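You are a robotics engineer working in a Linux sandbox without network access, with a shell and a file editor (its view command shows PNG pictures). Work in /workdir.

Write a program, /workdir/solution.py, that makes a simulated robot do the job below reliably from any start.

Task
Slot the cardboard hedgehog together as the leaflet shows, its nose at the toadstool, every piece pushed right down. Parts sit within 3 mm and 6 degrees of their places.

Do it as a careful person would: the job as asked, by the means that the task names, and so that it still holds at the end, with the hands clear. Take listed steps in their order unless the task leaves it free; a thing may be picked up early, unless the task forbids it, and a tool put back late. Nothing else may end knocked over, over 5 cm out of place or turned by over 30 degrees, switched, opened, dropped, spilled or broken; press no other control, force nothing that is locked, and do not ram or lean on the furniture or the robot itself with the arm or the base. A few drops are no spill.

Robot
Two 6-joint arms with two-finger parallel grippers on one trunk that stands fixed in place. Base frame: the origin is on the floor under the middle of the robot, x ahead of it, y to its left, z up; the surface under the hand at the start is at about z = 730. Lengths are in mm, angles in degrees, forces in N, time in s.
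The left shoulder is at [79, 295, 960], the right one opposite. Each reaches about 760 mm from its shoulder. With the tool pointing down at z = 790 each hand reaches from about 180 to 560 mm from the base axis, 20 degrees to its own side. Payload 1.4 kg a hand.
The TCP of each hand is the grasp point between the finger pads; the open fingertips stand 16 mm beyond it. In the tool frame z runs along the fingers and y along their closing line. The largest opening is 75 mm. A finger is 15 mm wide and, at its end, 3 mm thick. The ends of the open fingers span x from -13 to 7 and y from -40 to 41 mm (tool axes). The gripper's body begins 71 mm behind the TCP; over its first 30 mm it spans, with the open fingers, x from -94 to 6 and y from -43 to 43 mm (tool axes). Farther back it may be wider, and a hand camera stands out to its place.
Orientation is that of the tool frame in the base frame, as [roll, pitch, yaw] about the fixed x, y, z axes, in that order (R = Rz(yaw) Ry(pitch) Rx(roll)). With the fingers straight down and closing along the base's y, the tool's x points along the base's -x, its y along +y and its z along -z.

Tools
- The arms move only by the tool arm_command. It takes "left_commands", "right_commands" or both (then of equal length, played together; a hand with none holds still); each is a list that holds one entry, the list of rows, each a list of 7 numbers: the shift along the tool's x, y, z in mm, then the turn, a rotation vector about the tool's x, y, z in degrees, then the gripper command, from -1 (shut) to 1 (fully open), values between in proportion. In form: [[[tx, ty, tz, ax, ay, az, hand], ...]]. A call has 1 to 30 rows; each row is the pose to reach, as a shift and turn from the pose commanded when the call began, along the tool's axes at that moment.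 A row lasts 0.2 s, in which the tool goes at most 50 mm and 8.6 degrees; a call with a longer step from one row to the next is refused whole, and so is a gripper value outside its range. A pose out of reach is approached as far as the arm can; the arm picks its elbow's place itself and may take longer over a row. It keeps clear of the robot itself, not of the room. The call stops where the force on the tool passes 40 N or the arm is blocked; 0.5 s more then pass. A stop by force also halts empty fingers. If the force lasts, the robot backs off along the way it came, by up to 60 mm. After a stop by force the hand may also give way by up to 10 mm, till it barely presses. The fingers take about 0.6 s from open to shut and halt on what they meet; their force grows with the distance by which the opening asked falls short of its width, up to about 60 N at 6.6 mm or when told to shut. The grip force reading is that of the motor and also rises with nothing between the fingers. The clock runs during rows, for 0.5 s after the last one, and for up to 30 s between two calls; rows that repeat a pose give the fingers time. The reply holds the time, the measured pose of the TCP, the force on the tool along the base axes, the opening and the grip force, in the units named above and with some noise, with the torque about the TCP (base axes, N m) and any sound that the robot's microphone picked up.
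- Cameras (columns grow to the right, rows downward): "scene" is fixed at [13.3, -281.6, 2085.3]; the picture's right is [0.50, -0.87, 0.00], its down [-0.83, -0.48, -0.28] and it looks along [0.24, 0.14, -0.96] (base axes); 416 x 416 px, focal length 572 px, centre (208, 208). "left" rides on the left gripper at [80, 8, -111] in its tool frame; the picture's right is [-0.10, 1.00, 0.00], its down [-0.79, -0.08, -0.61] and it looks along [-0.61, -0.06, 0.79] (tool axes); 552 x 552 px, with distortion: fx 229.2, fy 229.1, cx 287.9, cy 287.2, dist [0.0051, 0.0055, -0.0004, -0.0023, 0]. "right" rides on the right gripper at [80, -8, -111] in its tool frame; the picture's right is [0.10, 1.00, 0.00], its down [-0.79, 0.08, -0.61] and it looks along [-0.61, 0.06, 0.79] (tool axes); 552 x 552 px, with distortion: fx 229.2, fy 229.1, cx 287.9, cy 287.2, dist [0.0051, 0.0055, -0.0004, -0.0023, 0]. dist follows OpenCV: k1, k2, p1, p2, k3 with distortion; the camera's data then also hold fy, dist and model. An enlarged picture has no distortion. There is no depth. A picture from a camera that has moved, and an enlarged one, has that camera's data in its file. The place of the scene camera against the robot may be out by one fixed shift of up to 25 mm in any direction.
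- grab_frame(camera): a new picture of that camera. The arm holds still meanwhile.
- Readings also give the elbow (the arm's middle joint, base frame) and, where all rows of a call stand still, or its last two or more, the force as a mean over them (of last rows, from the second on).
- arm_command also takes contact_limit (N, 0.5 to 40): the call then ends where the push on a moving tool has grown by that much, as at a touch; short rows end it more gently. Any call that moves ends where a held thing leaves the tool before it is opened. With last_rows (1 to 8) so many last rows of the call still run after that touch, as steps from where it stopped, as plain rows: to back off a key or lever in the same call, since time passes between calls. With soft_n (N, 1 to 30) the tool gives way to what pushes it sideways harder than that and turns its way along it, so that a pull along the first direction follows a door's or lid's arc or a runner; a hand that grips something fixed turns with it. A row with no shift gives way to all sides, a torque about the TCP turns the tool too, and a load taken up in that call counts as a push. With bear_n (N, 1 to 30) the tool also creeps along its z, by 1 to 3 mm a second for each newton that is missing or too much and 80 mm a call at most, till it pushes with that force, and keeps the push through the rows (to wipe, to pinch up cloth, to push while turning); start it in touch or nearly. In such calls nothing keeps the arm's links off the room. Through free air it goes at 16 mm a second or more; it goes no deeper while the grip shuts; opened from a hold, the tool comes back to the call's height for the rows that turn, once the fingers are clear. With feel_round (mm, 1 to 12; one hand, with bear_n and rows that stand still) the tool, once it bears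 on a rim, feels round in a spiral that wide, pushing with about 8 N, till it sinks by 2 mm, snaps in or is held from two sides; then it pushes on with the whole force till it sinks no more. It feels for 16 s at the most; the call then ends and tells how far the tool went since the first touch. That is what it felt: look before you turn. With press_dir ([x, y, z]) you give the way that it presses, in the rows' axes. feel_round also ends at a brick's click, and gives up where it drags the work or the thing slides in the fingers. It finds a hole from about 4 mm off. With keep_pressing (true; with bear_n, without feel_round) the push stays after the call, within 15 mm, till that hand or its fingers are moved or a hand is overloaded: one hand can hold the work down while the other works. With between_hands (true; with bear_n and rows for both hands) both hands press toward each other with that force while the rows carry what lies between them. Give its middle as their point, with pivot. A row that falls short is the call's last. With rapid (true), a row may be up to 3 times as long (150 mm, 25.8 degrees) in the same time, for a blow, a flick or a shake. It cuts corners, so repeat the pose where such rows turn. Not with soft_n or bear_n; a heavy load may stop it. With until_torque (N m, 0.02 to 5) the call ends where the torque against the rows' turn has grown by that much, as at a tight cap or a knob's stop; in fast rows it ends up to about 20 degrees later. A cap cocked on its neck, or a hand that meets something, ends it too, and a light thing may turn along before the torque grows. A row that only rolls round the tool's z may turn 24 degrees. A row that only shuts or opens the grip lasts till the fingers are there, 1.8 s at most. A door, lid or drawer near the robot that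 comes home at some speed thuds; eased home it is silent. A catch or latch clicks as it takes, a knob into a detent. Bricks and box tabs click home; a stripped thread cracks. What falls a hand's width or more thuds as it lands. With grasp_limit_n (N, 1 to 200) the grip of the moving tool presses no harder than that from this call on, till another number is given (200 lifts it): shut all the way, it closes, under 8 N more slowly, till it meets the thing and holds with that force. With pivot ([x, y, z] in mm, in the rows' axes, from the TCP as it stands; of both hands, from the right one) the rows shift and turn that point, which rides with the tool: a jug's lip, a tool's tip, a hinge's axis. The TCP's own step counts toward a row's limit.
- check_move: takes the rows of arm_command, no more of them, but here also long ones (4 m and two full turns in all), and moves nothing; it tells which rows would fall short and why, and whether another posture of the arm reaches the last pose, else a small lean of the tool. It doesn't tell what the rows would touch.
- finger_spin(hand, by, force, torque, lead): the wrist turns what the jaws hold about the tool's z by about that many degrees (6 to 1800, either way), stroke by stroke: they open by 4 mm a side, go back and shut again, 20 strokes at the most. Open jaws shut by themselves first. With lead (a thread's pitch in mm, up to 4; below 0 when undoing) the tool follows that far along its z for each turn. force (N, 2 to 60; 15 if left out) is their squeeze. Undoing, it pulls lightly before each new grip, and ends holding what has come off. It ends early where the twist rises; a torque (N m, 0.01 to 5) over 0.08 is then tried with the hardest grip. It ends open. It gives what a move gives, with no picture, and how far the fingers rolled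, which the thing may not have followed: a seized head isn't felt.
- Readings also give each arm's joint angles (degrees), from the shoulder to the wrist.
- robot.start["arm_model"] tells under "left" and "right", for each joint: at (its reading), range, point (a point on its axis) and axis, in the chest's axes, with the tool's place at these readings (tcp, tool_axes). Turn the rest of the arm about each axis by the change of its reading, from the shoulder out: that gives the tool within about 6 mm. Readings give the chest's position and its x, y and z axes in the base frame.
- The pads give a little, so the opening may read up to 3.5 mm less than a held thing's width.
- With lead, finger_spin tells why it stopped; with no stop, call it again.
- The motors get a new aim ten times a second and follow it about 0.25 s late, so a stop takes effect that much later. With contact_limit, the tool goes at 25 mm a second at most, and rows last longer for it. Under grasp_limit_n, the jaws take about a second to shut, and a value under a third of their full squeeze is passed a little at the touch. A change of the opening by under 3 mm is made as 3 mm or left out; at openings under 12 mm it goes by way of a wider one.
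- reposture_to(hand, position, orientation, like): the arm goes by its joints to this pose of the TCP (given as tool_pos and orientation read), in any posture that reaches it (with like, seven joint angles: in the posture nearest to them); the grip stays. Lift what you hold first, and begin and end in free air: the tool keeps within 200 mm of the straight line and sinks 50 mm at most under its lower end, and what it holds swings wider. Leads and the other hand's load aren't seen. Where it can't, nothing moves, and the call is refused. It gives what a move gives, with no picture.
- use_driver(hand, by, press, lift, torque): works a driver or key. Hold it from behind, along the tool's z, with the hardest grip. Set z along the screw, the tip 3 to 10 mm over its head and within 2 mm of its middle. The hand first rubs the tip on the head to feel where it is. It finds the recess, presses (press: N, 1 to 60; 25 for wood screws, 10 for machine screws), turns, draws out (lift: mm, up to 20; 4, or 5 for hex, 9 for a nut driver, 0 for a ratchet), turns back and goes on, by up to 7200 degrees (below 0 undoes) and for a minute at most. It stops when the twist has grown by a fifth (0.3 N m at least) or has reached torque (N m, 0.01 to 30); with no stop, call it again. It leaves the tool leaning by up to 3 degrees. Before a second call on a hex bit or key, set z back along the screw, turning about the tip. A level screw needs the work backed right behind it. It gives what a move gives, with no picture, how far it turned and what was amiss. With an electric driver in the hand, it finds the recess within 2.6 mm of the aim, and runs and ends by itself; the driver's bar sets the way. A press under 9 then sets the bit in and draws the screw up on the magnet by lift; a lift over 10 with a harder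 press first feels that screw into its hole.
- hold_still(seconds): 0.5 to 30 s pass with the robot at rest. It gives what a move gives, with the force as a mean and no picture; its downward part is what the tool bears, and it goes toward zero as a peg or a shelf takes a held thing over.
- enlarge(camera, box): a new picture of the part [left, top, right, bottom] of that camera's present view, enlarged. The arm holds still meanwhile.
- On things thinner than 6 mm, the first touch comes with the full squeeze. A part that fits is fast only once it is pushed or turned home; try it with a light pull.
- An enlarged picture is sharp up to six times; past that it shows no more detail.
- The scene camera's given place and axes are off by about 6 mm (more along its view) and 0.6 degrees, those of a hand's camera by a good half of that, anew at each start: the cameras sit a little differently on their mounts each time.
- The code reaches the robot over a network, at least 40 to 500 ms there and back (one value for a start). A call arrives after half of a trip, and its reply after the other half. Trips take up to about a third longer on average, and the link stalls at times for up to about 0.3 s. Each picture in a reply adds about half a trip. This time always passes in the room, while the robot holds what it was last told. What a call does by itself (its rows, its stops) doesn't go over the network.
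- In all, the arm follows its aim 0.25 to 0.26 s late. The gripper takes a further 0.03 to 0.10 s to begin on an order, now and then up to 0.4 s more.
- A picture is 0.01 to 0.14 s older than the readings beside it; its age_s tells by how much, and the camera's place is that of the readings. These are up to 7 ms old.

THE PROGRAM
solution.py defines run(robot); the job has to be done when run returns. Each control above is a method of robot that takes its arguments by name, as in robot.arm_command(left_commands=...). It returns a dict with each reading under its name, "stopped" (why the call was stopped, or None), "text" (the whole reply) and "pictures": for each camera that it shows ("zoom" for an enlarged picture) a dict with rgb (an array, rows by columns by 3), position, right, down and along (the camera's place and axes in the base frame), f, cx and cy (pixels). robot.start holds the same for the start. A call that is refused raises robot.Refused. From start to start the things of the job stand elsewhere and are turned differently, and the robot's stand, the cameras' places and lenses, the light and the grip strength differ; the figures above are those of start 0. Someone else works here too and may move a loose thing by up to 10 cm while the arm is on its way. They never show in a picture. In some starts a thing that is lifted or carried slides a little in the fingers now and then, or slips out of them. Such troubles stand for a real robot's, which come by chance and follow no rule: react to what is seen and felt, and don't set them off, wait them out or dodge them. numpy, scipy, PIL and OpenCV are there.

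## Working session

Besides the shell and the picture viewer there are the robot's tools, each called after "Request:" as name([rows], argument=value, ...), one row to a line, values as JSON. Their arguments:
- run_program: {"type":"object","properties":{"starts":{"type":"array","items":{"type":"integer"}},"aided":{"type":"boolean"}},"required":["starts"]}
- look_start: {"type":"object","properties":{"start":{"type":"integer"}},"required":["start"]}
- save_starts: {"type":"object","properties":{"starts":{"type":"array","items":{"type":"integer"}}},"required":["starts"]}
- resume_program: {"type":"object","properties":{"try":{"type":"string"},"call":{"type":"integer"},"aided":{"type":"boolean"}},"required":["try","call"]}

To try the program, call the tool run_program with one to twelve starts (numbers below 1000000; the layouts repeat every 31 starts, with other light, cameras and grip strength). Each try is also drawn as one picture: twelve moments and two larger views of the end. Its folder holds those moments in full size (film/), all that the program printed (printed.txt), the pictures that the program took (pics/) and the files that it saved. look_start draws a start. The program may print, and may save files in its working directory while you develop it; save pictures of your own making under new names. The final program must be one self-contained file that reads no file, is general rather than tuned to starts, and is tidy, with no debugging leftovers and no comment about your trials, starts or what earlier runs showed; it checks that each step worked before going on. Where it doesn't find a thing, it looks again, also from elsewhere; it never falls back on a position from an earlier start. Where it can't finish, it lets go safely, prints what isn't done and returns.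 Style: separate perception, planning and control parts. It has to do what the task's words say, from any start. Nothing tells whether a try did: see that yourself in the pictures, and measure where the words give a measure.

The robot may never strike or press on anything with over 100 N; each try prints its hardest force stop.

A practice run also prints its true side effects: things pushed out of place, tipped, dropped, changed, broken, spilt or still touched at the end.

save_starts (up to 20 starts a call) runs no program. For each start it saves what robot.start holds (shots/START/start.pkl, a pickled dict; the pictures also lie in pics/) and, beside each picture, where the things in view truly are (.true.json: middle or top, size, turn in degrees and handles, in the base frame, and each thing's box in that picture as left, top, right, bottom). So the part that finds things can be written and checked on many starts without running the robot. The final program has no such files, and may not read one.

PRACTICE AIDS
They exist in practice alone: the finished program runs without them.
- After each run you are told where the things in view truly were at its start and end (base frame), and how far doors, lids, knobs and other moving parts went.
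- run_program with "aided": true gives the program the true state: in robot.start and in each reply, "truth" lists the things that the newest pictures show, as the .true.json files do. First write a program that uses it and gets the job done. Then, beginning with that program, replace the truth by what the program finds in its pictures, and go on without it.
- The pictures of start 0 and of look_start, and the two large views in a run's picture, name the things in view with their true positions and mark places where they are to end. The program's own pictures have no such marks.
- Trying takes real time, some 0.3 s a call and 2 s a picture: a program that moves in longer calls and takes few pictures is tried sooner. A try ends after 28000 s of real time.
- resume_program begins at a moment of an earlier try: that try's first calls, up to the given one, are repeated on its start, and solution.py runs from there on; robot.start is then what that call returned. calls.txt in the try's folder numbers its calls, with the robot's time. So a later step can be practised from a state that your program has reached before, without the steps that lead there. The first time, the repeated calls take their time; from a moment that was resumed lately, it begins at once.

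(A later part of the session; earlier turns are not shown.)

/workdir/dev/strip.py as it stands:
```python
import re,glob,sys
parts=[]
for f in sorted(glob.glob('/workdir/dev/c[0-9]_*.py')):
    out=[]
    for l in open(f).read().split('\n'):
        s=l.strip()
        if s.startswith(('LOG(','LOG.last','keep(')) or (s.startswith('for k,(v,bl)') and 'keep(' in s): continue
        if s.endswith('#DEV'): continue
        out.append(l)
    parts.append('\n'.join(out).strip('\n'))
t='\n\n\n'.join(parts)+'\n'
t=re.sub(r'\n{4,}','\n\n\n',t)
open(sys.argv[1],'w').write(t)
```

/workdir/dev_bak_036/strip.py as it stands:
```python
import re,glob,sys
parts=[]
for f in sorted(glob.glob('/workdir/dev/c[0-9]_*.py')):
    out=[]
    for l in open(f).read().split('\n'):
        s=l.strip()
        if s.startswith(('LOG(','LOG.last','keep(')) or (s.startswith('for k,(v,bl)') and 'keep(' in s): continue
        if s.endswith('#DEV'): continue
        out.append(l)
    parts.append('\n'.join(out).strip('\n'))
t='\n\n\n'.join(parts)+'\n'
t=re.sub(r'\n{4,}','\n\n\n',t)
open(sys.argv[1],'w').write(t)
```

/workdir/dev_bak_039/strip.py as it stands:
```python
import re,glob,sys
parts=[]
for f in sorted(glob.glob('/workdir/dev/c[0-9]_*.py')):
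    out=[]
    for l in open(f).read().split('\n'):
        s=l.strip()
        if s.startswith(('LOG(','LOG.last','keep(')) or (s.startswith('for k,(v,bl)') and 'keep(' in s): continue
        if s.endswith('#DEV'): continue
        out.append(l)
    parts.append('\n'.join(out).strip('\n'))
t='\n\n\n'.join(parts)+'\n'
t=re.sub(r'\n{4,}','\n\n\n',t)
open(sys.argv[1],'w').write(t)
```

View /workdir/runs/044_start30497/film.png

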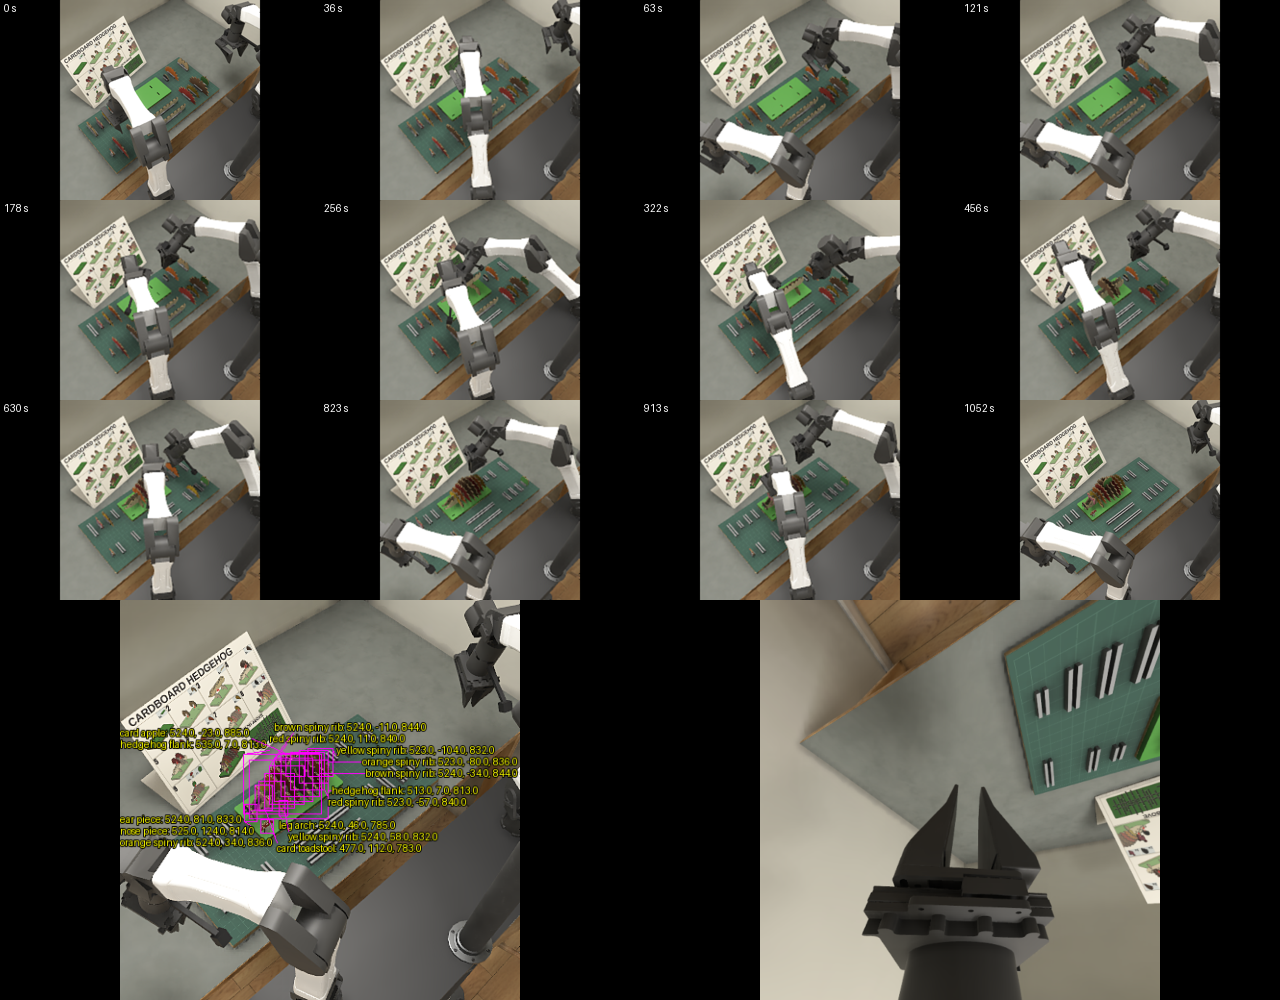

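```bash
cd /workdir && grep SITS runs/044_start46555/log.txt | grep -i toad; cp -r dev dev_bak_044 2>/dev/null; python3 dev/strip.py solution.py && python3 -m py_compile solution.py && cp solution.py final_v3.py && wc -l solution.py && awk 'length>120' solution.py | wc -l; grep -n -E "LOG|keep\(|DEV|pickle|open\(" solution.py; python3 -m pyflakes solution.py 2>&1 | head; sed -n 1,340p solution.py
```

```text
SITS toadstool [-0.4 -0.1  0.1 -0.3  0.2 -0.3] [0.48 0.62]
1739 solution.py
0
python3.13: No module named pyflakes
"""Slots the cardboard hedgehog together on its plinth, in the order of the leaflet.

The hand cameras find their own poses from the mat's grid and the plinth's edges, which also calibrates
the arms, and they find the pieces by their outlines. For each piece one arm carries while the other
watches: the piece is measured in the fingers, lined up, lowered into its slots, and checked once it is free.

Lengths are in mm, angles in degrees, forces in N. Poses are 4x4 matrices in the kit frame: its
origin lies on the mat under the middle of the plinth, y points to the nose and z up.
"""
from collections import namedtuple
from contextlib import suppress
from itertools import permutations

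import cv2
import numpy as np
from scipy.ndimage import gaussian_filter1d
from scipy.optimize import linear_sum_assignment
from scipy.spatial.transform import Rotation

# ======================================================================================
# Geometry
# ======================================================================================


def turn(vector):
    """The rotation matrix of a rotation vector."""
    return cv2.Rodrigues(np.radians(np.asarray(vector, float)))[0]


def turn_of(matrix):
    """The rotation vector of a rotation matrix, or of each in a stack."""
    return Rotation.from_matrix(matrix.reshape(-1, 3, 3)).as_rotvec(degrees=True).reshape(matrix.shape[:-1])


def pose(position=(0, 0, 0), rotation=(0, 0, 0)):
    """A pose from a position and a rotation vector or matrix."""
    rotation = np.asarray(rotation, float)
    result = np.eye(4)
    result[:3, :3] = turn(rotation) if rotation.ndim == 1 else rotation
    result[:3, 3] = position
    return result


def squared_up(matrix):
    """The rotation nearest to a matrix of rounded numbers."""
    u, _, v = np.linalg.svd(np.asarray(matrix, float))
    return u @ v


def inverse(a):
    return pose(-a[:3, :3].T @ a[:3, 3], a[:3, :3].T)


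def carry(a, points):
    """Points taken from a pose's frame to the outer one; a stack of poses gives a stack of point sets."""
    shift = a[:3, 3] if a.ndim == 2 else a[..., None, :3, 3]
    return np.asarray(points, float) @ np.swapaxes(a[..., :3, :3], -1, -2) + shift


def nudged(a, step):
    """The pose shifted and turned about its own origin, along the outer frame's axes."""
    return pose(a[:3, 3] + step[:3], turn(step[3:]) @ a[:3, :3])


def raised(a, height):
    return pose((0, 0, height)) @ a


def gap(a, b):
    """The step with which nudged() takes a to b; either may be a stack of poses."""
    rotation = b[..., :3, :3] @ np.swapaxes(a[..., :3, :3], -1, -2)
    return np.concatenate([b[..., :3, 3] - a[..., :3, 3], turn_of(rotation)], -1)


def between(a, b, share):
    return nudged(a, gap(a, b) * share)


def same_spot(a, b):
    return np.linalg.norm(a[:3, 3] - b[:3, 3]) < 20


def samples(a, b, spacing, margin):
    """Points along the line from a to b, and its direction at each."""
    a, b = np.asarray(a, float), np.asarray(b, float)
    length = np.linalg.norm(b - a)
    margin = min(margin, 0.35 * length)
    count = max(1, round((length - 2 * margin) / spacing))
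    along = margin + (np.arange(count) + 0.5) / count * (length - 2 * margin)
    direction = (b - a) / length
    return a + along[:, None] * direction, np.tile(direction, (count, 1))


def joined(parts):
    return tuple(np.concatenate(column) for column in zip(*parts))


def loop_samples(corners, spacing, margin):
    return joined([samples(a, b, spacing, margin) for a, b in zip(corners, np.roll(corners, -1, 0))])


def rectangle(x, y, half_x, half_y, z):
    return np.array([[x - half_x, y - half_y, z], [x + half_x, y - half_y, z],
                     [x + half_x, y + half_y, z], [x - half_x, y + half_y, z]], float)


class Chain:
    """The kinematics of one arm in the base frame. Joint angles and poses may come in stacks."""

    def __init__(self, start, side):
        model = start["arm_model"][side]
        self.used = [i for i, axis in enumerate(model["axis"]) if np.linalg.norm(axis) > 0.5]
        chest = pose(start["chest position"], squared_up(np.transpose(start["chest axes"])))
        self.home = np.array(model["at"])[self.used]
        self.limits = np.array(model["range"])[self.used]
        self.tool = chest @ pose(model["tcp"], squared_up(np.transpose(model["tool_axes"])))
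        self.points = carry(chest, np.array(model["point"])[self.used])
        axes = np.array(model["axis"])[self.used] @ chest[:3, :3].T
        self.axes = axes / np.linalg.norm(axes, axis=1)[:, None]
        self.twists = np.zeros((6, 4, 4))
        for twist, axis, point in zip(self.twists, self.axes, self.points):
            twist[:3, :3], twist[:3, 3] = np.cross(np.eye(3), axis), np.cross(point, axis)

    def links(self, joints):
        """The tool's pose, and each joint's axis and a point on it."""
        angles = np.radians(joints - self.home)[..., None, None]
        motions = np.eye(4) + np.sin(angles) * self.twists + (1 - np.cos(angles)) * (self.twists @ self.twists)
        for k in range(1, 6):
            motions[..., k, :, :] = motions[..., k - 1, :, :] @ motions[..., k, :, :]
        axes = (motions[..., :3, :3] @ self.axes[..., None])[..., 0]
        points = (motions[..., :3, :3] @ self.points[..., None])[..., 0] + motions[..., :3, 3]
        return motions[..., 5, :, :] @ self.tool, axes, points

    def forward(self, joints):
        """The tool's pose, and how it moves for a degree of each joint."""
        tool, axes, points = self.links(joints)
        shifts = np.radians(np.cross(axes, tool[..., None, :3, 3] - points))
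        return tool, np.swapaxes(np.concatenate([shifts, axes], -1), -1, -2)

    def solve(self, goal, joints, limits):
        """The joint angles within limits that come nearest to a pose, and by how much they miss it."""
        weight = np.array([1, 1, 1, 3, 3, 3.0])
        joints = np.broadcast_to(joints, goal.shape[:-2] + (6,))
        for _ in range(25):
            tool, jacobian = self.forward(joints)
            miss = gap(tool, goal) * weight
            if np.abs(miss).max() < 0.005:
                break
            jacobian = jacobian * weight[:, None]
            pull = (miss[..., None, :] @ jacobian)[..., 0, :]
            stuck = ((joints <= limits[:, 0]) & (pull < 0)) | ((joints >= limits[:, 1]) & (pull > 0))
            damping = np.eye(6) * (0.02 + 1e4 * stuck[..., None])
            step = np.linalg.solve(np.swapaxes(jacobian, -1, -2) @ jacobian + damping, pull[..., None])[..., 0]
            step *= 20 / np.maximum(np.abs(step).max(-1, keepdims=True), 20)
            joints = np.clip(joints + step, limits[:, 0], limits[:, 1])
        return joints, np.abs(miss).max(-1)


# ======================================================================================
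# The kit: shapes of the pieces and where the leaflet puts them
# ======================================================================================

CARD = 5.0
PLINTH_TOP = 18.0
RIB_SLOTS = [80.5 - 23 * k for k in range(9)]
LEG_SLOTS = [46.0, -69.0]
NOSE_SLOT = 124.0
FLANK_SIDE = 11.0
TOADSTOOL_SLOT = (-46.0, 112.0)
FINGER_FACE = 6.5
FINGER_OUTLINE = [(1.0, 12.3), (2.3, 12.3), (7.3, -14.5), (17.9, -40)]


class Slab:
    """A flat shape: an outline in its x-z plane, counter-clockwise, with a thickness along its y."""

    def __init__(self, outline, thickness=CARD):
        self.outline = np.array(outline, float)
        self.half = thickness / 2
        (left, bottom), (right, top) = self.outline.min(0), self.outline.max(0)
        self.low, self.high = np.array([left, -self.half, bottom]), np.array([right, self.half, top])
        self._corner = np.array([left, bottom]) - 15
        mask = np.zeros(np.ceil([2 * (top - bottom) + 60, 2 * (right - left) + 60]).astype(int), np.uint8)
        cv2.fillPoly(mask, [np.round((self.outline - self._corner) * 32).astype(np.int32)], 1, shift=4)
        outside, inside = (cv2.distanceTransform(part, cv2.DIST_L2, 5) for part in (1 - mask, mask))
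        self._distance = (outside - inside) / 2

    def beside(self, points):
        """How far points lie outside the outline (negative inside), exact up to 15 mm."""
        return read_at(self._distance, (points[..., ::2] - self._corner) * 2)

    def distance(self, points):
        return np.maximum(self.beside(points), np.abs(points[..., 1]) - self.half)

    def rim_points(self, spacing):
        """Points around the outline, in the middle plane."""
        corners = np.insert(self.outline, 1, 0, axis=1)
        return np.r_[corners, loop_samples(corners, spacing, 0)[0]]

    def face_points(self, spacing, margin):
        """A lattice of points in the middle plane, at least 'margin' inside the outline."""
        x, z = np.meshgrid(np.arange(self.low[0], self.high[0], spacing), np.arange(self.low[2], self.high[2], spacing))
        points = np.stack([x.ravel(), 0 * x.ravel(), z.ravel()], 1)
        return points[self.beside(points) < -margin]


def block(length, thickness, height):
    return Slab([(-length / 2, 0), (length / 2, 0), (length / 2, height), (-length / 2, height)], thickness)


def slot(x, mouth, end):
    """The corners of a slot with a flared mouth, for an outline that runs counter-clockwise."""
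    way = np.sign(end - mouth)
    side = [(5.0, mouth), (2.8, mouth + 4.2 * way), (2.8, end)]
    return [(x - way * dx, z) for dx, z in side] + [(x + way * dx, z) for dx, z in side[::-1]]


def mirrored(half):
    return list(half) + [(-x, z) for x, z in half[::-1] if x > 0]


def arc(x, z, radius, angles):
    return [(x + radius * np.cos(a), z + radius * np.sin(a)) for a in np.radians(angles)]


def rib(radius, notch=()):
    spines = [arc(0, 4, radius - 11 * (k % 2), [10 * k])[0] for k in range(9)]
    return Slab(mirrored(slot(FLANK_SIDE, 0, 16) + [(radius - 10, 0)] + spines + list(notch or [(0, radius - 7)])))


SHAPES = {
    "leg arch": Slab(mirrored([(10, 26), (16, 11), (20, 11), (20, 3.5), (22.2, 0), (37.8, 0), (40, 3.5), (40, 11),
                               (44, 11), (42, 33), (26, 57)] + slot(FLANK_SIDE, 57, 45))),
    "flank": Slab([(-104, 0)] + slot(LEG_SLOTS[1], 0, 12) + slot(LEG_SLOTS[0], 0, 12) + [(100, 0), (134, 16), (134, 26)]
                  + slot(NOSE_SLOT, 26, 18) + [(110, 26), (90, 46)] + [c for y in RIB_SLOTS for c in slot(y, 46, 32)]
                  + [(-111, 46), (-120, 36), (-120, 14)]),
    "brown rib": rib(74, notch=[(2.8, 69), (2.8, 57)]),
    "red rib": rib(66),
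    "orange rib": rib(58),
    "yellow rib": rib(50),
    "nose": Slab(mirrored(slot(FLANK_SIDE, 0, 11) + [(20, 0), (22, 15), (17, 29), (7, 35)])),
    "ears": Slab(mirrored(slot(FLANK_SIDE, 0, 14) + [(24, 0), (28, 22)] + arc(21, 41, 10, np.linspace(-80, 188, 13)))),
    "toadstool": Slab(mirrored([(4.4, 0), (7, 3.5), (7, 11), (9, 11), (6, 33)]
                               + arc(0, 33, 19, range(0, 76, 15)) + [(0, 52)])),
    "apple": Slab(mirrored(slot(11.5, 0, 10) + [(21, 0), (21, 6)]
                           + [(28 * x, 27 + 30 * z) for x, z in arc(0, 0, 1, range(-30, 76, 15))]
                           + [(2, 56), (2, 66)])),
}
COLOURS = {"leg arch": (119, 102, 73), "flank": (92, 84, 62), "brown rib": (66, 50, 35), "red rib": (96, 36, 29),
           "orange rib": (123, 71, 29), "yellow rib": (93, 75, 23), "nose": (40, 40, 37), "ears": (102, 65, 68),
           "toadstool": (100, 48, 41), "apple": (41, 66, 34)}

PLINTH = block(130, 270, PLINTH_TOP)
PLINTH_COLOUR = (102, 172, 82)
PLINTH_EDGES = joined([loop_samples(rectangle(0, 0, 65, 135, PLINTH_TOP), 3.5, 10),
                       loop_samples(rectangle(*TOADSTOOL_SLOT, 2.8, 7.25, PLINTH_TOP)[::-1], 2.2, 1.3)]
                      + [loop_samples(rectangle(x, y, 10.25, 2.8, PLINTH_TOP)[::-1], 2.2, 1.3)
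                         for x in (-30, 30) for y in LEG_SLOTS])
MESH = 20
GRID = joined([samples((x, y, 0.2), (x + dx, y + dy, 0.2), 5.5, 2) for x in range(-260, 141, MESH)
               for y in range(-400, 401, MESH) for dx, dy in ((MESH, 0), (0, MESH))])


def unblocked(eye, points, blockers, margin):
    """Which points the eye sees past the blockers, (slab, pose) pairs grown by a margin."""
    free = np.ones(len(points), bool)
    for slab, place in blockers:
        back = inverse(place)
        origin = carry(back, eye)
        rays = carry(back, points) - origin
        rays[np.abs(rays) < 1e-9] = 1e-9
        grown = np.array([margin, max(margin, 0.2 - slab.half), margin])
        a, b = (slab.low - grown - origin) / rays, (slab.high + grown - origin) / rays
        enter, leave = np.maximum(np.minimum(a, b).max(1), 0), np.minimum(np.maximum(a, b).min(1), 1)
        hit = np.flatnonzero((leave > enter) & free)
        if len(hit):
            shares = enter[hit, None] + (leave - enter)[hit, None] * np.linspace(0, 1, 16)
            free[hit] = slab.beside(origin + shares[..., None] * rays[hit, None]).min(1) > margin
    return free


def hand_parts(hand, opening):
    """The gripper as slabs: layers of the two wedge-shaped fingers, and the body."""
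    parts = [(slab, hand @ pose((0, sign * (opening / 2 + y), 0))) for slab, y in FINGER_LAYERS for sign in (1, -1)]
    return parts + [(HAND_BODY, hand)]


def finger_layer(inner, outer, tip):
    return Slab([(7, -72), (7, tip), (tip - 22, tip), (-62, -40), (-62, -72)], outer - inner), (inner + outer) / 2


FINGER_LAYERS = [finger_layer(0, 4, 16), finger_layer(4, 7.5, 4), finger_layer(7.5, 13, -13),
                 finger_layer(13, 21, -26), finger_layer(21, 33, -40)]
HAND_BODY = Slab([(8, -135), (8, -66), (-94, -66), (-94, -135)], 104)
HAND_CAMERA = Slab([(104, -150), (104, -94), (8, -94), (8, -150)], 64)
DECK = (block(344, 1000, 372), pose((0, 0, 500)))  # The robot's own deck, in the base frame.


def hand_points(opening):
    """Points all over the fingers, the gripper's body and the camera."""
    points = []
    for z in np.arange(16, -70, -4.0):
        outer = np.interp(-z, [-16, 9, 19, 31, 45, 70], [3, 7, 12, 18, 27, 36])
        for x in np.linspace(max(z - 22, -62), 7, 4 + int(16 - z) // 6):
            points += [(x, sign * (opening / 2 + y), z) for sign in (1, -1) for y in (0, outer)]
    for slab in (HAND_BODY, HAND_CAMERA):
        lattice = np.stack(np.meshgrid(*np.linspace(slab.low, slab.high, 8).T), -1).reshape(-1, 3)
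        points += list(lattice[((lattice == slab.low) | (lattice == slab.high)).any(1)])
    return np.array(points)


HOLDER_HEIGHT = 13.0
HOLDER_LENGTHS = {"leg arch": 80, "flank": 180, "nose": 37, "ears": 43, "toadstool": 20, "apple": 40}
HOLDERS = {name: block(HOLDER_LENGTHS.get(name, 60), 18, HOLDER_HEIGHT) for name in SHAPES}

Seat = namedtuple("Seat", "name pose depth")


def seat(name, x, y, z, depth, yaw=0):
    """A piece's place in the hedgehog, and how deep it has to be pushed down to get there."""
    return Seat(name, pose((x, y, z), (0, 0, yaw)), depth)


def overhang(place):
    """Which way along its own y a place on the flanks lies beyond the legs: 1, -1, or 0 if it is between them."""
    return round(place[1, 1]) * np.sign(place[1, 3] - np.clip(place[1, 3], *sorted(LEG_SLOTS)))


LEAFLET = ([[seat("leg arch", 0, y, 7, 11) for y in LEG_SLOTS],
            [seat("flank", x, 0, 40, 24, 90) for x in (FLANK_SIDE, -FLANK_SIDE)]]
           + [[seat(colour + " rib", 0, RIB_SLOTS[k], 56, 30) for k in (4 - out, 5 + out)]
              for out, colour in enumerate(("brown", "red", "orange", "yellow"))]
           + [[seat("nose", 0, NOSE_SLOT, 47, 19)], [seat("ears", 0, RIB_SLOTS[0], 58, 28)],
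              [seat("toadstool", *TOADSTOOL_SLOT, 7, 11, 90)], [seat("apple", 0, -23, 103, 26, 90)]])


# ======================================================================================
# Perception
# ======================================================================================
```

```bash
cd /workdir && sed -n 340,820p solution.py
```

```text
class View:
    """A picture with its lens; 'pose' is where the camera stood in the kit frame."""

    def __init__(self, picture):
        self.rgb = np.asarray(picture["rgb"], np.float32)
        axes = np.transpose([picture["right"], picture["down"], picture["along"]])
        self.reported = pose(picture["position"], squared_up(axes))
        self.pose = self.reported
        self.focal = np.array([picture["f"], picture.get("fy", picture["f"])])
        self.centre = np.array([picture["cx"], picture["cy"]]) - 0.5
        self.distortion = np.array(picture.get("dist", np.zeros(5)), float)
        self.size = np.array(self.rgb.shape[1::-1])
        self.smooth = cv2.GaussianBlur(self.rgb, (0, 0), 1.2)

    def tint(self, gains):
        self.rgb, self.smooth = self.rgb * gains, self.smooth * gains

    def project(self, points, camera=None):
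        """The pixels of points, and whether they lie in front of the lens."""
        local = carry(inverse(self.pose if camera is None else camera), points)
        depth = np.maximum(local[..., 2], 1.0)
        x, y = local[..., 0] / depth, local[..., 1] / depth
        k1, k2, p1, p2, k3 = self.distortion
        r2 = np.minimum(x * x + y * y, 6.0)
        radial = 1 + r2 * (k1 + r2 * (k2 + r2 * k3))
        bent = np.stack([x * radial + 2 * p1 * x * y + p2 * (r2 + 2 * x * x),
                         y * radial + p1 * (r2 + 2 * y * y) + 2 * p2 * x * y], -1)
        return bent * self.focal + self.centre, (local[..., 2] > 20) & (r2 < 4.5)

    def inside(self, pixels, margin):
        return ((pixels > margin) & (pixels < self.size - 1 - margin)).all(-1)

    def colours(self, points, sharp=False):
        """The colours at points; black for those out of view."""
        pixels, ahead = self.project(points.reshape(-1, 3))
        colours = read_at(self.rgb if sharp else self.smooth, pixels) * (ahead & self.inside(pixels, 0))[:, None]
        return colours.reshape(points.shape)


def read_at(image, pixels):
    """The image's values at an array of pixels."""
    flat = np.asarray(pixels, np.float32).reshape(-1, 2)
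    grid = np.zeros((len(flat) // 256 + 1, 256, 2), np.float32)
    grid.reshape(-1, 2)[:len(flat)] = flat
    values = cv2.remap(image, grid, None, cv2.INTER_LINEAR, borderMode=cv2.BORDER_REPLICATE)
    return values.reshape(-1, *image.shape[2:])[:len(flat)].reshape(pixels.shape[:-1] + image.shape[2:])


class Probes:
    """Colour profiles across projected edge samples; their offsets grow towards the edge's left."""
    PAD = 10

    def __init__(self, view, points, directions, reach, along=2):
        pixels, ahead = view.project(points)
        tangent = view.project(points + 0.1 * directions)[0] - pixels
        tangent /= np.linalg.norm(tangent, axis=1)[:, None] + 1e-9
        self.index = np.flatnonzero(ahead & view.inside(pixels, reach + 3))
        self.points, self.pixels, tangent = points[self.index], pixels[self.index], tangent[self.index]
        self.normal = tangent[:, ::-1] * [1, -1]
        half = int(np.ceil(2 * reach)) + self.PAD
        self.offsets = np.arange(-half, half + 1) / 2
        across = self.pixels[:, None] + self.offsets[:, None] * self.normal[:, None]
        self.colours = np.mean([read_at(view.rgb, across + k * tangent[:, None]) for k in range(-along, along + 1)], 0)

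    @staticmethod
    def slope(profiles):
        return 2 * gaussian_filter1d(profiles, 2.0, axis=1, order=1, mode="nearest")

    def best(self, score, peak):
        """The pixel of each profile's highest score, centred on the top of 'peak' there, and that score."""
        rows = np.arange(len(score))
        at = score[:, self.PAD:-self.PAD].argmax(1) + self.PAD
        strength = np.where((at > self.PAD) & (at < len(self.offsets) - self.PAD - 1), score[rows, at], 0)
        for _ in range(2):
            at = at + np.stack([peak[rows, at + k] for k in (-1, 0, 1)]).argmax(0) - 1
        before, top, after = (peak[rows, at + k] for k in (-1, 0, 1))
        fine = np.clip(0.5 * (before - after) / np.minimum(before - 2 * top + after, -1e-9), -1, 1)
        return self.pixels + (self.offsets[at] + 0.5 * fine)[:, None] * self.normal, strength

    def steps(self):
        """Steps from dark to bright."""
        green = self.colours[..., 1]
        slope = self.slope(green) / (green.mean(1, keepdims=True) + 15)
        return self.best(slope, slope)

    def lines(self):
        """Thin bright lines."""
        bright = self.colours.sum(2)
        slope = self.slope(bright) / (bright.mean(1, keepdims=True) + 20)
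        ridge = -2 * np.gradient(slope, axis=1)
        return self.best(ridge - 0.5 * np.abs(slope), ridge)

    def borders(self, colour, shading):
        """Places where a material of this colour ends; 'shading' weighs a change of brightness."""
        change = self.slope(self.colours) / (0.5 * (colour + self.colours.mean(1, keepdims=True)) + 15)
        change = colour_size(change, shading)
        member = likeness(self.colours, colour, shading)
        return self.best((np.roll(member, -5, 1) - np.roll(member, 5, 1)) * np.sqrt(change), change)


def colour_size(change, shading):
    """The size of a relative change of colour, with the change of brightness weighted apart."""
    level = change.mean(-1)
    return np.sqrt(((change - level[..., None]) ** 2).sum(-1) + (shading * level) ** 2)


def likeness(colours, colour, shading):
    """From 1 for the same material down to 0."""
    return np.exp(-0.5 * (colour_size(np.log((colours + 15) / (colour + 15)), shading) / 0.16) ** 2)


def robust_fit(residuals, count, scale, spread, start=None, rounds=5):
    """Gauss-Newton with a Cauchy loss of the given scale, held to zero by priors of the given spread.
    Gives the parameters, the residuals and the parameters' covariance."""
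    x = np.zeros(count) if start is None else np.array(start, float)
    prior = np.diag(1 / np.square(spread)) if np.ndim(spread) == 1 else np.linalg.inv(spread)
    r = residuals(x)
    jacobian = np.stack([(residuals(x + 0.01 * unit) - r) / 0.01 for unit in np.eye(count)], 1)
    for _ in range(rounds):
        weighted = jacobian.T / (1 + (r / scale) ** 2) / scale ** 2
        information = weighted @ jacobian + prior
        x = x - np.linalg.solve(information, weighted @ r + prior @ x)
        r = residuals(x)
    return x, r, np.linalg.inv(information)


def is_plinth(rgb):
    red, green, blue = np.moveaxis(rgb, -1, 0)
    return (green > 1.2 * red) & (green > 1.45 * blue) & (green > 45)


def is_mat(rgb):
    red, green, blue = np.moveaxis(rgb, -1, 0)
    return (green > 1.1 * red) & (blue > 0.85 * red) & (green < 1.6 * blue) & (green > 20)


def is_ground(rgb):
    return is_plinth(rgb) | is_mat(rgb)


Fix = namedtuple("Fix", "camera plinth spread rim_count grid_count rim_agreement grid_agreement")


def slid(place, step):
    """A pose shifted by step[:2] on the mat and turned by step[2]."""
    return nudged(place, np.array([step[0], step[1], 0, 0, 0, step[2]]))


def level(place):
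    """The pose on the mat that is nearest to a pose."""
    return slid(np.eye(4), [*place[:2, 3], np.degrees(np.arctan2(place[1, 0], place[0, 0]))])


def lattice(low, high, spacing, z):
    """Points in rows and columns on a level plane."""
    x, y = np.meshgrid(np.arange(low[0], high[0], spacing), np.arange(low[1], high[1], spacing))
    return np.stack([x, y, np.full_like(x, z, float)], -1)


def patches(mask, points):
    """For each connected patch of a mask over a lattice: the pose of its long axis, its length and its width."""
    count, labels = cv2.connectedComponents(mask.astype(np.uint8))
    for label in range(1, count):
        middle, sides, angle = cv2.minAreaRect(points[labels == label, :2].astype(np.float32))
        yield pose((*middle, 0), (0, 0, angle if sides[0] > sides[1] else angle + 90)), max(sides), min(sides)


def spot_plinth(view, near):
    """The rough pose at which the plinth covers most green and least mat, turned as little as may be from 'near'."""
    points = lattice(near[:2, 3] - 400, near[:2, 3] + 400, 4, PLINTH_TOP)
    colours = view.colours(points)
    evidence = is_plinth(colours).astype(np.float32) - is_mat(colours)
    offsets, found = lattice((-152, -152), (153, 153), 4, 0), []
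    for yaw in range(-90, 90, 4):
        rotation = turn((0, 0, yaw)) @ near[:3, :3]
        footprint = (np.abs(offsets @ rotation) <= PLINTH.high).all(-1).astype(np.float32)
        score = cv2.filter2D(evidence, -1, footprint / footprint.sum(), borderType=cv2.BORDER_CONSTANT)
        score -= np.linalg.norm(points - near[:3, 3], axis=-1) / 5000 + abs(yaw) / 3000
        found.append((score.max(), pose(points.reshape(-1, 3)[score.argmax()] * (1, 1, 0), rotation)))
    return max(found, key=lambda entry: entry[0])[1]


def white_balance(view):
    """The gains that undo a camera's colour cast, from a view whose pose is given from the bare plinth."""
    colours = view.colours(lattice((-50, -110), (50, 110), 5, PLINTH_TOP))
    return np.float32(PLINTH_COLOUR / np.median(colours[is_plinth(colours)], axis=0))


def grid_crossing(view):
    """The crossing of the mat's lines that lies nearest to the origin."""
    points = lattice((-160, -200), (100, 200), 0.5, 0)
    colours = view.colours(points, sharp=True)
    bright = np.log(colours.sum(-1) + 30).astype(np.float32)
    on_mat = cv2.erode(is_mat(view.colours(points)).astype(np.uint8), np.ones((15, 15)))
    lines = (bright - cv2.GaussianBlur(bright, (0, 0), 5)) * on_mat
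    phases = [lines.sum(axis).reshape(-1, 2 * MESH).sum(0).argmax() / 2 for axis in (0, 1)]
    return (np.array(phases) + MESH / 2) % MESH - MESH / 2


def agreement(directions, fitting):
    """The share of edge samples that fit, in the direction where it is worse. A few samples count for little."""
    along_x = np.abs(directions[:, 0]) > 0.5
    return min((fitting[part].sum() + 6) / (part.sum() + 6) for part in (along_x, ~along_x))


def fit_camera(view, guess, doubt, plinth, spread, blockers, use_grid=True):
    """Fits a view's pose to the mat's grid and the plinth's edges, and the plinth's pose along with it.
    The guess may be out by 'doubt' mm on the mat, the plinth by the standard errors 'spread' (x, y, turn)."""
    view.pose, eye = guess, guess[:3, 3]
    rim = [a[unblocked(eye, carry(plinth, PLINTH_EDGES[0]), blockers, 2.0 + min(spread[0], 1))] for a in PLINTH_EDGES]
    distance = np.linalg.norm(GRID[0] - eye, axis=1)
    line_spacing = view.focal[0] * MESH * eye[2] / distance / np.linalg.norm(np.cross(GRID[0] - eye, GRID[1]), axis=1)
    near = (distance < min(1.7 * view.focal[0], 520)) & (line_spacing > 7) & use_grid
    near[near] = unblocked(eye, GRID[0][near], [*blockers, (PLINTH, plinth)], 2.5)
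    grid = [a[near] for a in GRID]
    to_pixels = view.focal[0] / max(eye[2], 150)
    reaches = [r for r in (30, 18, 10, 6, 3.5) if r < 1.6 * doubt + 3 * spread[0]] + [2.2, 1.3]
    priors = np.r_[np.array([1, 1, 1, 0.25, 0.25, 0.25]) * max(doubt, 2) / 3, spread]
    step = np.zeros(9)
    for reach in reaches:
        place = slid(plinth, step[6:])
        edges = Probes(view, carry(place, rim[0]), rim[1] @ place[:3, :3].T, max(reach * to_pixels, 2))
        found, strength = edges.steps()
        on_rim = (strength > 0.035) & is_plinth(read_at(view.smooth, found + 3 * edges.normal))
        rim_points, seen = rim[0][edges.index][on_rim], [(found[on_rim], edges.normal[on_rim])]
        wanted = slice(None) if min(reach, doubt) < 7 else slice(0)
        lines = Probes(view, grid[0][wanted], grid[1][wanted], max(min(reach, doubt, 6) * to_pixels, 2))
        found, strength = lines.lines()
        on_mat = np.all([is_mat(read_at(view.smooth, found + k * lines.normal)) for k in (-2, 2)], 0)
        on_grid = (strength > 0.008) & on_mat
        found, normal = joined(seen + [(found[on_grid], lines.normal[on_grid])])

        def residuals(s):
            points = np.r_[carry(slid(plinth, s[6:]), rim_points), lines.points[on_grid]]
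            return ((view.project(points, nudged(guess, s[:6]))[0] - found) * normal).sum(1)

        step, r, covariance = robust_fit(residuals, 9, max(0.3, reach * to_pixels / 7), priors, step)
        view.pose = nudged(guess, step[:6])
    on_rim[on_rim], on_grid[on_grid] = np.split(np.abs(r) < 0.7, [len(rim_points)])
    bare = on_rim | np.all([is_ground(read_at(view.smooth, edges.pixels + k * edges.normal)) for k in (-7, -3, 3)], 0)
    return Fix(view.pose, slid(plinth, step[6:]), np.sqrt(np.diag(covariance)[6:]), on_rim.sum(), on_grid.sum(),
               agreement(rim[1][edges.index][bare], on_rim[bare]),
               agreement(grid[1][lines.index][on_mat], on_grid[on_mat]))


def is_sound(fix):
    return fix.rim_agreement > 0.6 and fix.grid_agreement > 0.35 and fix.grid_count + 0.7 * fix.rim_count > 30


def camera_by_plinth(view, guess, doubt, plinth):
    """Fits a view's pose to the plinth alone, wherever in the picture that is."""
    view.pose = guess
    camera = plinth @ inverse(spot_plinth(view, plinth)) @ guess
    for reach in (doubt, doubt, 6):
        fix = fit_camera(view, camera, reach, plinth, np.full(3, 0.01), [], use_grid=False)
        camera = fix.camera
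    return fix


def locate_camera(view, doubt, plinth, spread, blockers):
    """Finds a view's pose and the plinth's; gives None if the picture doesn't tell them. When the plinth
    is not where it was expected, either the camera is further out than thought or the plinth was moved."""
    guess = view.pose
    fix = fit_camera(view, guess, doubt, plinth, spread, blockers)
    if not is_sound(fix):
        camera = camera_by_plinth(view, guess, max(doubt, 8), plinth).camera
        moved = level(guess @ inverse(camera) @ plinth)
        others = [fit_camera(view, guess, doubt, moved, np.array([3, 3, 1.0]), blockers)] if doubt < 12 else []
        if np.linalg.norm(gap(guess, camera)[:3]) < 20 + 3 * doubt:
            others.insert(0, fit_camera(view, camera, 3, plinth, spread, blockers))
        by_grid = fix if doubt < 8 and fix.grid_count > 100 and fix.grid_agreement > 0.6 else None
        better = [f for f in others if is_sound(f) and f.rim_count > fix.rim_count + 20 and f.grid_count > 60]
        fix = better[0] if better else by_grid
    view.pose = fix.camera if fix else guess
    return fix


def finger_edges(opening):
    """Samples on the outer outlines of both fingers, as a hand's own camera sees them."""
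    parts = []
    for sign in (1, -1):
        corners = [(FINGER_FACE, sign * (opening / 2 + y), z) for y, z in FINGER_OUTLINE][::sign]
        parts += [samples(a, b, spacing, 0.1 * np.linalg.norm(np.subtract(a, b)))
                  for a, b, spacing in zip(corners, corners[1:], (0.15, 1.2, 1.2)[::sign])]
    return joined(parts)


def locate_fingers(shots, guess):
    """The hand's pose in its camera's frame, from pictures of the fingers at known openings."""
    step, spread = np.zeros(6), np.array([4, 4, 8, 0.4, 0.4, 0.4])
    for reach in (9, 5, 2.5, 1.2, 0.8):
        seen = []
        for view, opening in shots:
            view.pose = inverse(nudged(guess, step))
            points, directions = finger_edges(opening)
            pixels = reach * view.focal[0] / 145
            probes = Probes(view, points, directions, pixels, along=1)
            found, strength = probes.steps()
            good = strength > 0.03
            seen.append((view, probes.points[good], found[good], probes.normal[good]))
        step, r, _ = robust_fit(
            lambda s: np.concatenate([((view.project(points, inverse(nudged(guess, s)))[0] - found) * normal).sum(1)
                                      for view, points, found, normal in seen]),
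            6, max(0.5, pixels / 5), spread, step)
    return nudged(guess, step), np.sum(np.abs(r) < 1.0) / sum(len(finger_edges(w)[0]) for _, w in shots)


def piece_edges(slab, eye, spacing):
    """The outline samples of a piece as an eye in its frame sees them, the material on their left:
    those that bound its near face, and those that bound its cut edge against the background."""
    near = 1.0 if eye[1] > 0 else -1.0
    corners = np.insert(slab.outline, 1, 0, axis=1)
    ahead = np.roll(corners, -1, 0) - corners
    facing = (np.cross(ahead, (0, -1, 0)) * (eye - corners)).sum(1) > 0
    front, back = np.array([0, near * slab.half, 0]), np.array([0, -near * slab.half, 0])
    face, cut = [], []
    for k, (a, b) in enumerate(zip(corners, corners + ahead)):
        if abs(eye[1]) > slab.half + 2:
            face.append(samples(a + front, b + front, spacing, 0.7))
        elif facing[k]:
            cut.append(samples(b + front, a + front, spacing, 0.7))
        if facing[k]:
            cut.append(samples(a + back, b + back, spacing, 0.7))
        if facing[k] != facing[k - 1] and np.cross(ahead[k - 1], ahead[k])[1] < 0:
            ends = (a + front, a + back) if facing[k] else (a + back, a + front)
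            cut.append(samples(*ends, 0.8, 0.8))
    result = []
    for parts in (face, cut):
        points, directions = joined(parts) if parts else (np.zeros((0, 3)), np.zeros((0, 3)))
        towards = (eye - points) / np.linalg.norm(eye - points, axis=1)[:, None]
        clear = unblocked(eye, points + 1.5 * towards, [(slab, np.eye(4))], -0.3)
        clear &= np.linalg.norm(np.cross(directions, towards), axis=1) > 0.3
        result.append((points[clear], -near * directions[clear]))
    return result


def material_colour(view, points, directions, inset):
    """The typical colour a little way in from edge samples."""
    probes = Probes(view, points, directions, inset, along=0)
    if len(probes.points) < 4:
        return None
    return np.median(read_at(view.smooth, probes.pixels + inset * probes.normal), axis=0)


def locate_piece(slab, sights, guess, spread):
    """Fits a piece's pose to its outline in pictures, given as (view, blockers) pairs. 'spread' tells how
    far it may be from the guess, along and about its own axes through its middle.
    Gives the pose and the share of the expected outline found in each picture."""
    middle = pose((slab.low + slab.high) / 2)

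    def placed(s):
        return guess @ middle @ pose(s[:3], s[3:]) @ inverse(middle)

    size = np.linalg.norm(slab.high - slab.low) / 2
    doubt = 2.5 * (max(spread[:3]) + size * np.radians(max(spread[3:])))
    step = np.zeros(6)
    for reach in [r for r in (16, 10, 6, 3.5, 2.2) if r < doubt] + [1.4, 0.9, 0.9]:
        place, seen, expected = placed(step), [], []
        for number, (view, blockers) in enumerate(sights):
            eye = carry(inverse(place), view.pose[:3, 3])
            distance = np.linalg.norm(eye - middle[:3, 3])
            to_pixels = view.focal[0] / distance
            slant = abs(eye[1]) / distance
            expected.append(0)
            for (points, directions), is_face in zip(piece_edges(slab, eye, max(1.5, 3 / to_pixels)), (True, False)):
                width = 2 * slab.half * np.sqrt(1 - slant ** 2) if not is_face else 30 * slant
                if width * to_pixels < 4 or (not is_face and reach > 4 and slant > 0.3):
                    continue
                world, along = carry(place, points), directions @ place[:3, :3].T
                free = unblocked(view.pose[:3, 3], world, blockers, 1.0)
                colour = material_colour(view, world[free], along[free], min(width / 2, max(3.0, reach)) * to_pixels)
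                if colour is None:
                    continue
                pixels = max(2.0, (reach if slant > 0.3 else min(reach, 2.2)) * to_pixels)
                probes = Probes(view, world[free], along[free], pixels, along=1)
                found, strength = probes.borders(colour, 0.45 if is_face else 0.15)
                good = strength > 0.06
                expected[-1] += len(good)
                weight = 1 / max(0.4, pixels / 5, 0.15 * to_pixels)
                seen.append((view, points[free][probes.index][good], found[good], weight * probes.normal[good], number))
        if sum(len(s[1]) for s in seen) < 10:
            return guess, [0.0] * len(sights)
        step, r, _ = robust_fit(
            lambda s: np.concatenate([((view.project(carry(placed(s), points))[0] - found) * normal).sum(1)
                                      for view, points, found, normal, _ in seen]),
            6, 1.0, np.array(spread, float), step)
    source = np.concatenate([np.full(len(s[1]), s[4]) for s in seen])
    shares = [np.sum(np.abs(r[source == k]) < 2) / max(count, 10) for k, count in enumerate(expected)]
    return placed(step), shares


def find_footprints(views, known):
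    """Patches of the mat that no view shows bare, apart from the known things: (pose, length, width) of each."""
    points = lattice((-300, -420), (180, 420), 1, 10)
    bare = np.zeros(points.shape[:2], bool)
    for view in views:
        colours = view.colours(points)
        mat_colour = np.median(colours[is_mat(colours)], axis=0)
        bare |= is_mat(colours) & (likeness(colours, mat_colour, 0.08) > 0.9)
    bare = cv2.morphologyEx(bare.astype(np.uint8), cv2.MORPH_OPEN, np.ones((3, 3)))
    _, labels, sizes, _ = cv2.connectedComponentsWithStats(bare)
    mat = np.zeros_like(bare)
    cv2.fillConvexPoly(mat, cv2.convexHull(cv2.findNonZero((bare * (sizes[labels, 4] > 3000)).astype(np.uint8))), 1)
    covered = cv2.morphologyEx(cv2.erode(mat, np.ones((9, 9))) & ~bare, cv2.MORPH_OPEN, np.ones((7, 7)))
    return [(place, length, width) for place, length, width in patches(covered, points)
            if 12 < length < 290 and 8 < width < 50
            and all(slab.distance(carry(inverse(at), raised(place, 6)[:3, 3])) > 3 for slab, at in known)]


def outline_scores(name, places, views):
    """How well a piece at each of some nearby places matches the pictures: of its colour inside, of others outside."""
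    shape = SHAPES[name]
    points, directions = loop_samples(np.insert(shape.outline, 1, 0, axis=1), 4, 1.5)
    outward = np.cross(directions, (0, -1, 0))
    usable = points[:, 2] > 0.55 * shape.high[2]
    usable &= (shape.beside(points - 2.5 * outward) < -1.5) & (shape.beside(points + 3 * outward) > 2)
    points, outward = points[usable], outward[usable]
    scores = []
    for view in views:
        eye = carry(inverse(places[len(places) // 2]), view.pose[:3, 3])
        if abs(eye[1]) < 0.15 * np.linalg.norm(eye):
            continue
        near = np.array([0, np.sign(eye[1]) * shape.half, 0])
        beyond = np.where(((eye - points) * outward).sum(1, keepdims=True) > 0, -near, near)
        inside, outside = (view.colours(carry(places, part), sharp=True)
                           for part in (points + near - 2.5 * outward, points + beyond + 3 * outward))
        colour = np.median(inside, axis=1, keepdims=True)
        match = (likeness(inside, colour, 0.3) * (1 - likeness(outside, colour, 0.3)) * outside.any(-1)).mean(1)
        scores.append(match * likeness(colour[:, 0], np.array(COLOURS[name]), 0.15))
    return np.sort(scores + [np.zeros(len(places))] * 3, axis=0)[-3:].mean(0)


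def seen_through(name, places, views):
    """For a piece at each of some places, at how many points of its face a picture shows the mat instead."""
    points = carry(places, SHAPES[name].face_points(3, 1.5))
    return np.any([is_mat(view.colours(points)) for view in views], 0).sum(-1)


def match_piece(name, footprint, views):
    """The score of a piece that stands on a footprint, and its pose there.
    The wrong way round, it would hide mat that the pictures show bare."""
    place, length, width = footprint
    left, right = SHAPES[name].low[0], SHAPES[name].high[0]
    if abs(length - (right - left)) > 35:
        return 0, place
    ways = []
    for yaw in range(0, 180 if left == -right else 360, 180 if length > 1.5 * width else 90):
        standing = place @ pose(rotation=(0, 0, yaw)) @ pose((-(left + right) / 2, 0, 0))
        nearby = np.array([standing @ pose((x, y, 0)) for x in range(-8, 9, 2) for y in (-2, 0, 2)])
        scores = outline_scores(name, nearby, views)
        if left != -right:  # The footprint of a lopsided piece misses its middle.
            standing = nearby[scores.argmax() // 3 * 3 + 1]
        ways.append((scores.max() * np.exp(-seen_through(name, nearby, views).min() / 20), scores.max(), standing))
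    return max(ways, key=lambda way: way[0])[1:]


def recognise(names, sights, known, last_seen):
    """Finds the named pieces standing on the mat, apart from the known things; gives (name, pose) of each,
    and the footprints left over. In doubt a piece is where it was last seen. Its holder tells most exactly
    how it stands."""
    views = [view for view, _ in sights]
    footprints = find_footprints(views, known) if views else []
    table = [{name: match_piece(name, footprint, views) for name in set(names)} for footprint in footprints]
    scores = np.array([[row[name][0] for name in names] for row in table]).reshape(-1, len(names))
    stayed = np.array([[any(seen == name and same_spot(place, row[name][1]) for seen, place in last_seen)
                        for name in names] for row in table]).reshape(scores.shape)
    pairs = zip(*linear_sum_assignment(scores * (1 + 2 * stayed), maximize=True))
    rough = [(names[k], table[i][names[k]][1]) for i, k in pairs if scores[i, k] > 0.12]
    found = []
    for name, place in rough:
        things = known + [(SHAPES[n], p) for n, p in rough] + [(HOLDERS[n], p) for n, p in rough if p is not place]
        spread = [1.5, 1, 0.1, 0.1, 0.1, min(1.5, 60 / HOLDERS[name].high[0])]
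        blocked_sights = [(view, things + hands) for view, hands in sights]
        found.append((name, locate_piece(HOLDERS[name], blocked_sights, place, spread)[0]))
    return found, [spot for spot in footprints if not any(same_spot(spot[0], place) for _, place in found)]


# ======================================================================================
# Planning
```

```bash
cd /workdir && python3 - <<'E'
import ast,re,collections
src=open('solution.py').read()
t=ast.parse(src)
names=collections.Counter(re.findall(r'[A-Za-z_][A-Za-z_0-9]*',src))
defs=[n.name for n in ast.walk(t) if isinstance(n,(ast.FunctionDef,ast.ClassDef))]
print('unused defs',[d for d in defs if names[d]<2])
for n in ast.walk(t):
    if isinstance(n,ast.FunctionDef):
        st={x.id for x in ast.walk(n) if isinstance(x,ast.Name) and isinstance(x.ctx,ast.Store)}|{a.arg for a in n.args.args}
        ld={x.id for x in ast.walk(n) if isinstance(x,ast.Name) and isinstance(x.ctx,ast.Load)}
        u=st-ld-{'_','self'}
        if u: print(n.name,u)
print([x.id for n in t.body if isinstance(n,ast.Assign) for tt in n.targets for x in ast.walk(tt) if isinstance(x,ast.Name) and names[x.id]<2])
attrs={x.attr for x in ast.walk(t) if isinstance(x,ast.Attribute) and isinstance(x.ctx,ast.Store)}
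lds={x.attr for x in ast.walk(t) if isinstance(x,ast.Attribute) and isinstance(x.ctx,ast.Load)}
print(attrs-lds)
E
grep -n "#" solution.py | grep -v "# ====" | cut -c1-160; python3 -c "
import random
r=random.SystemRandom()
done={30497%31,10,24,14,20,17,27,25,18,29,22,16}
for b in range(2):
  out=[]
  while len(out)<12:
    n=r.randrange(1000,1000000)
    if n%31 not in done or len(done)==31:
        done.add(n%31); out.append(n)
  print(out,[n%31 for n in out])"
```

```text
unused defs []
[]
set()
21:# Geometry
160:# The kit: shapes of the pieces and where the leaflet puts them
296:DECK = (block(344, 1000, 372), pose((0, 0, 500)))  # The robot's own deck, in the base frame.
338:# Perception
792:        if left != -right:  # The footprint of a lopsided piece misses its middle.
820:# Planning
1052:# Control: one arm
1269:# Control: the job
1275:AHEAD = (450, 0, 750)  # Where the search for the plinth begins, in the base frame.
1385:        if len(found) < len(wanted):  # A missing piece may stand on any footprint that is left over.
[140848, 689559, 783920, 311656, 536405, 276057, 512737, 436468, 976658, 716510, 52550, 674476] [15, 26, 23, 13, 12, 2, 28, 19, 3, 7, 5, 9]
[820080, 141391, 739943, 112910, 567786, 597009, 422250, 48733, 882677, 270781, 852776, 7135] [6, 0, 4, 8, 21, 11, 30, 1, 14, 27, 28, 5]
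```

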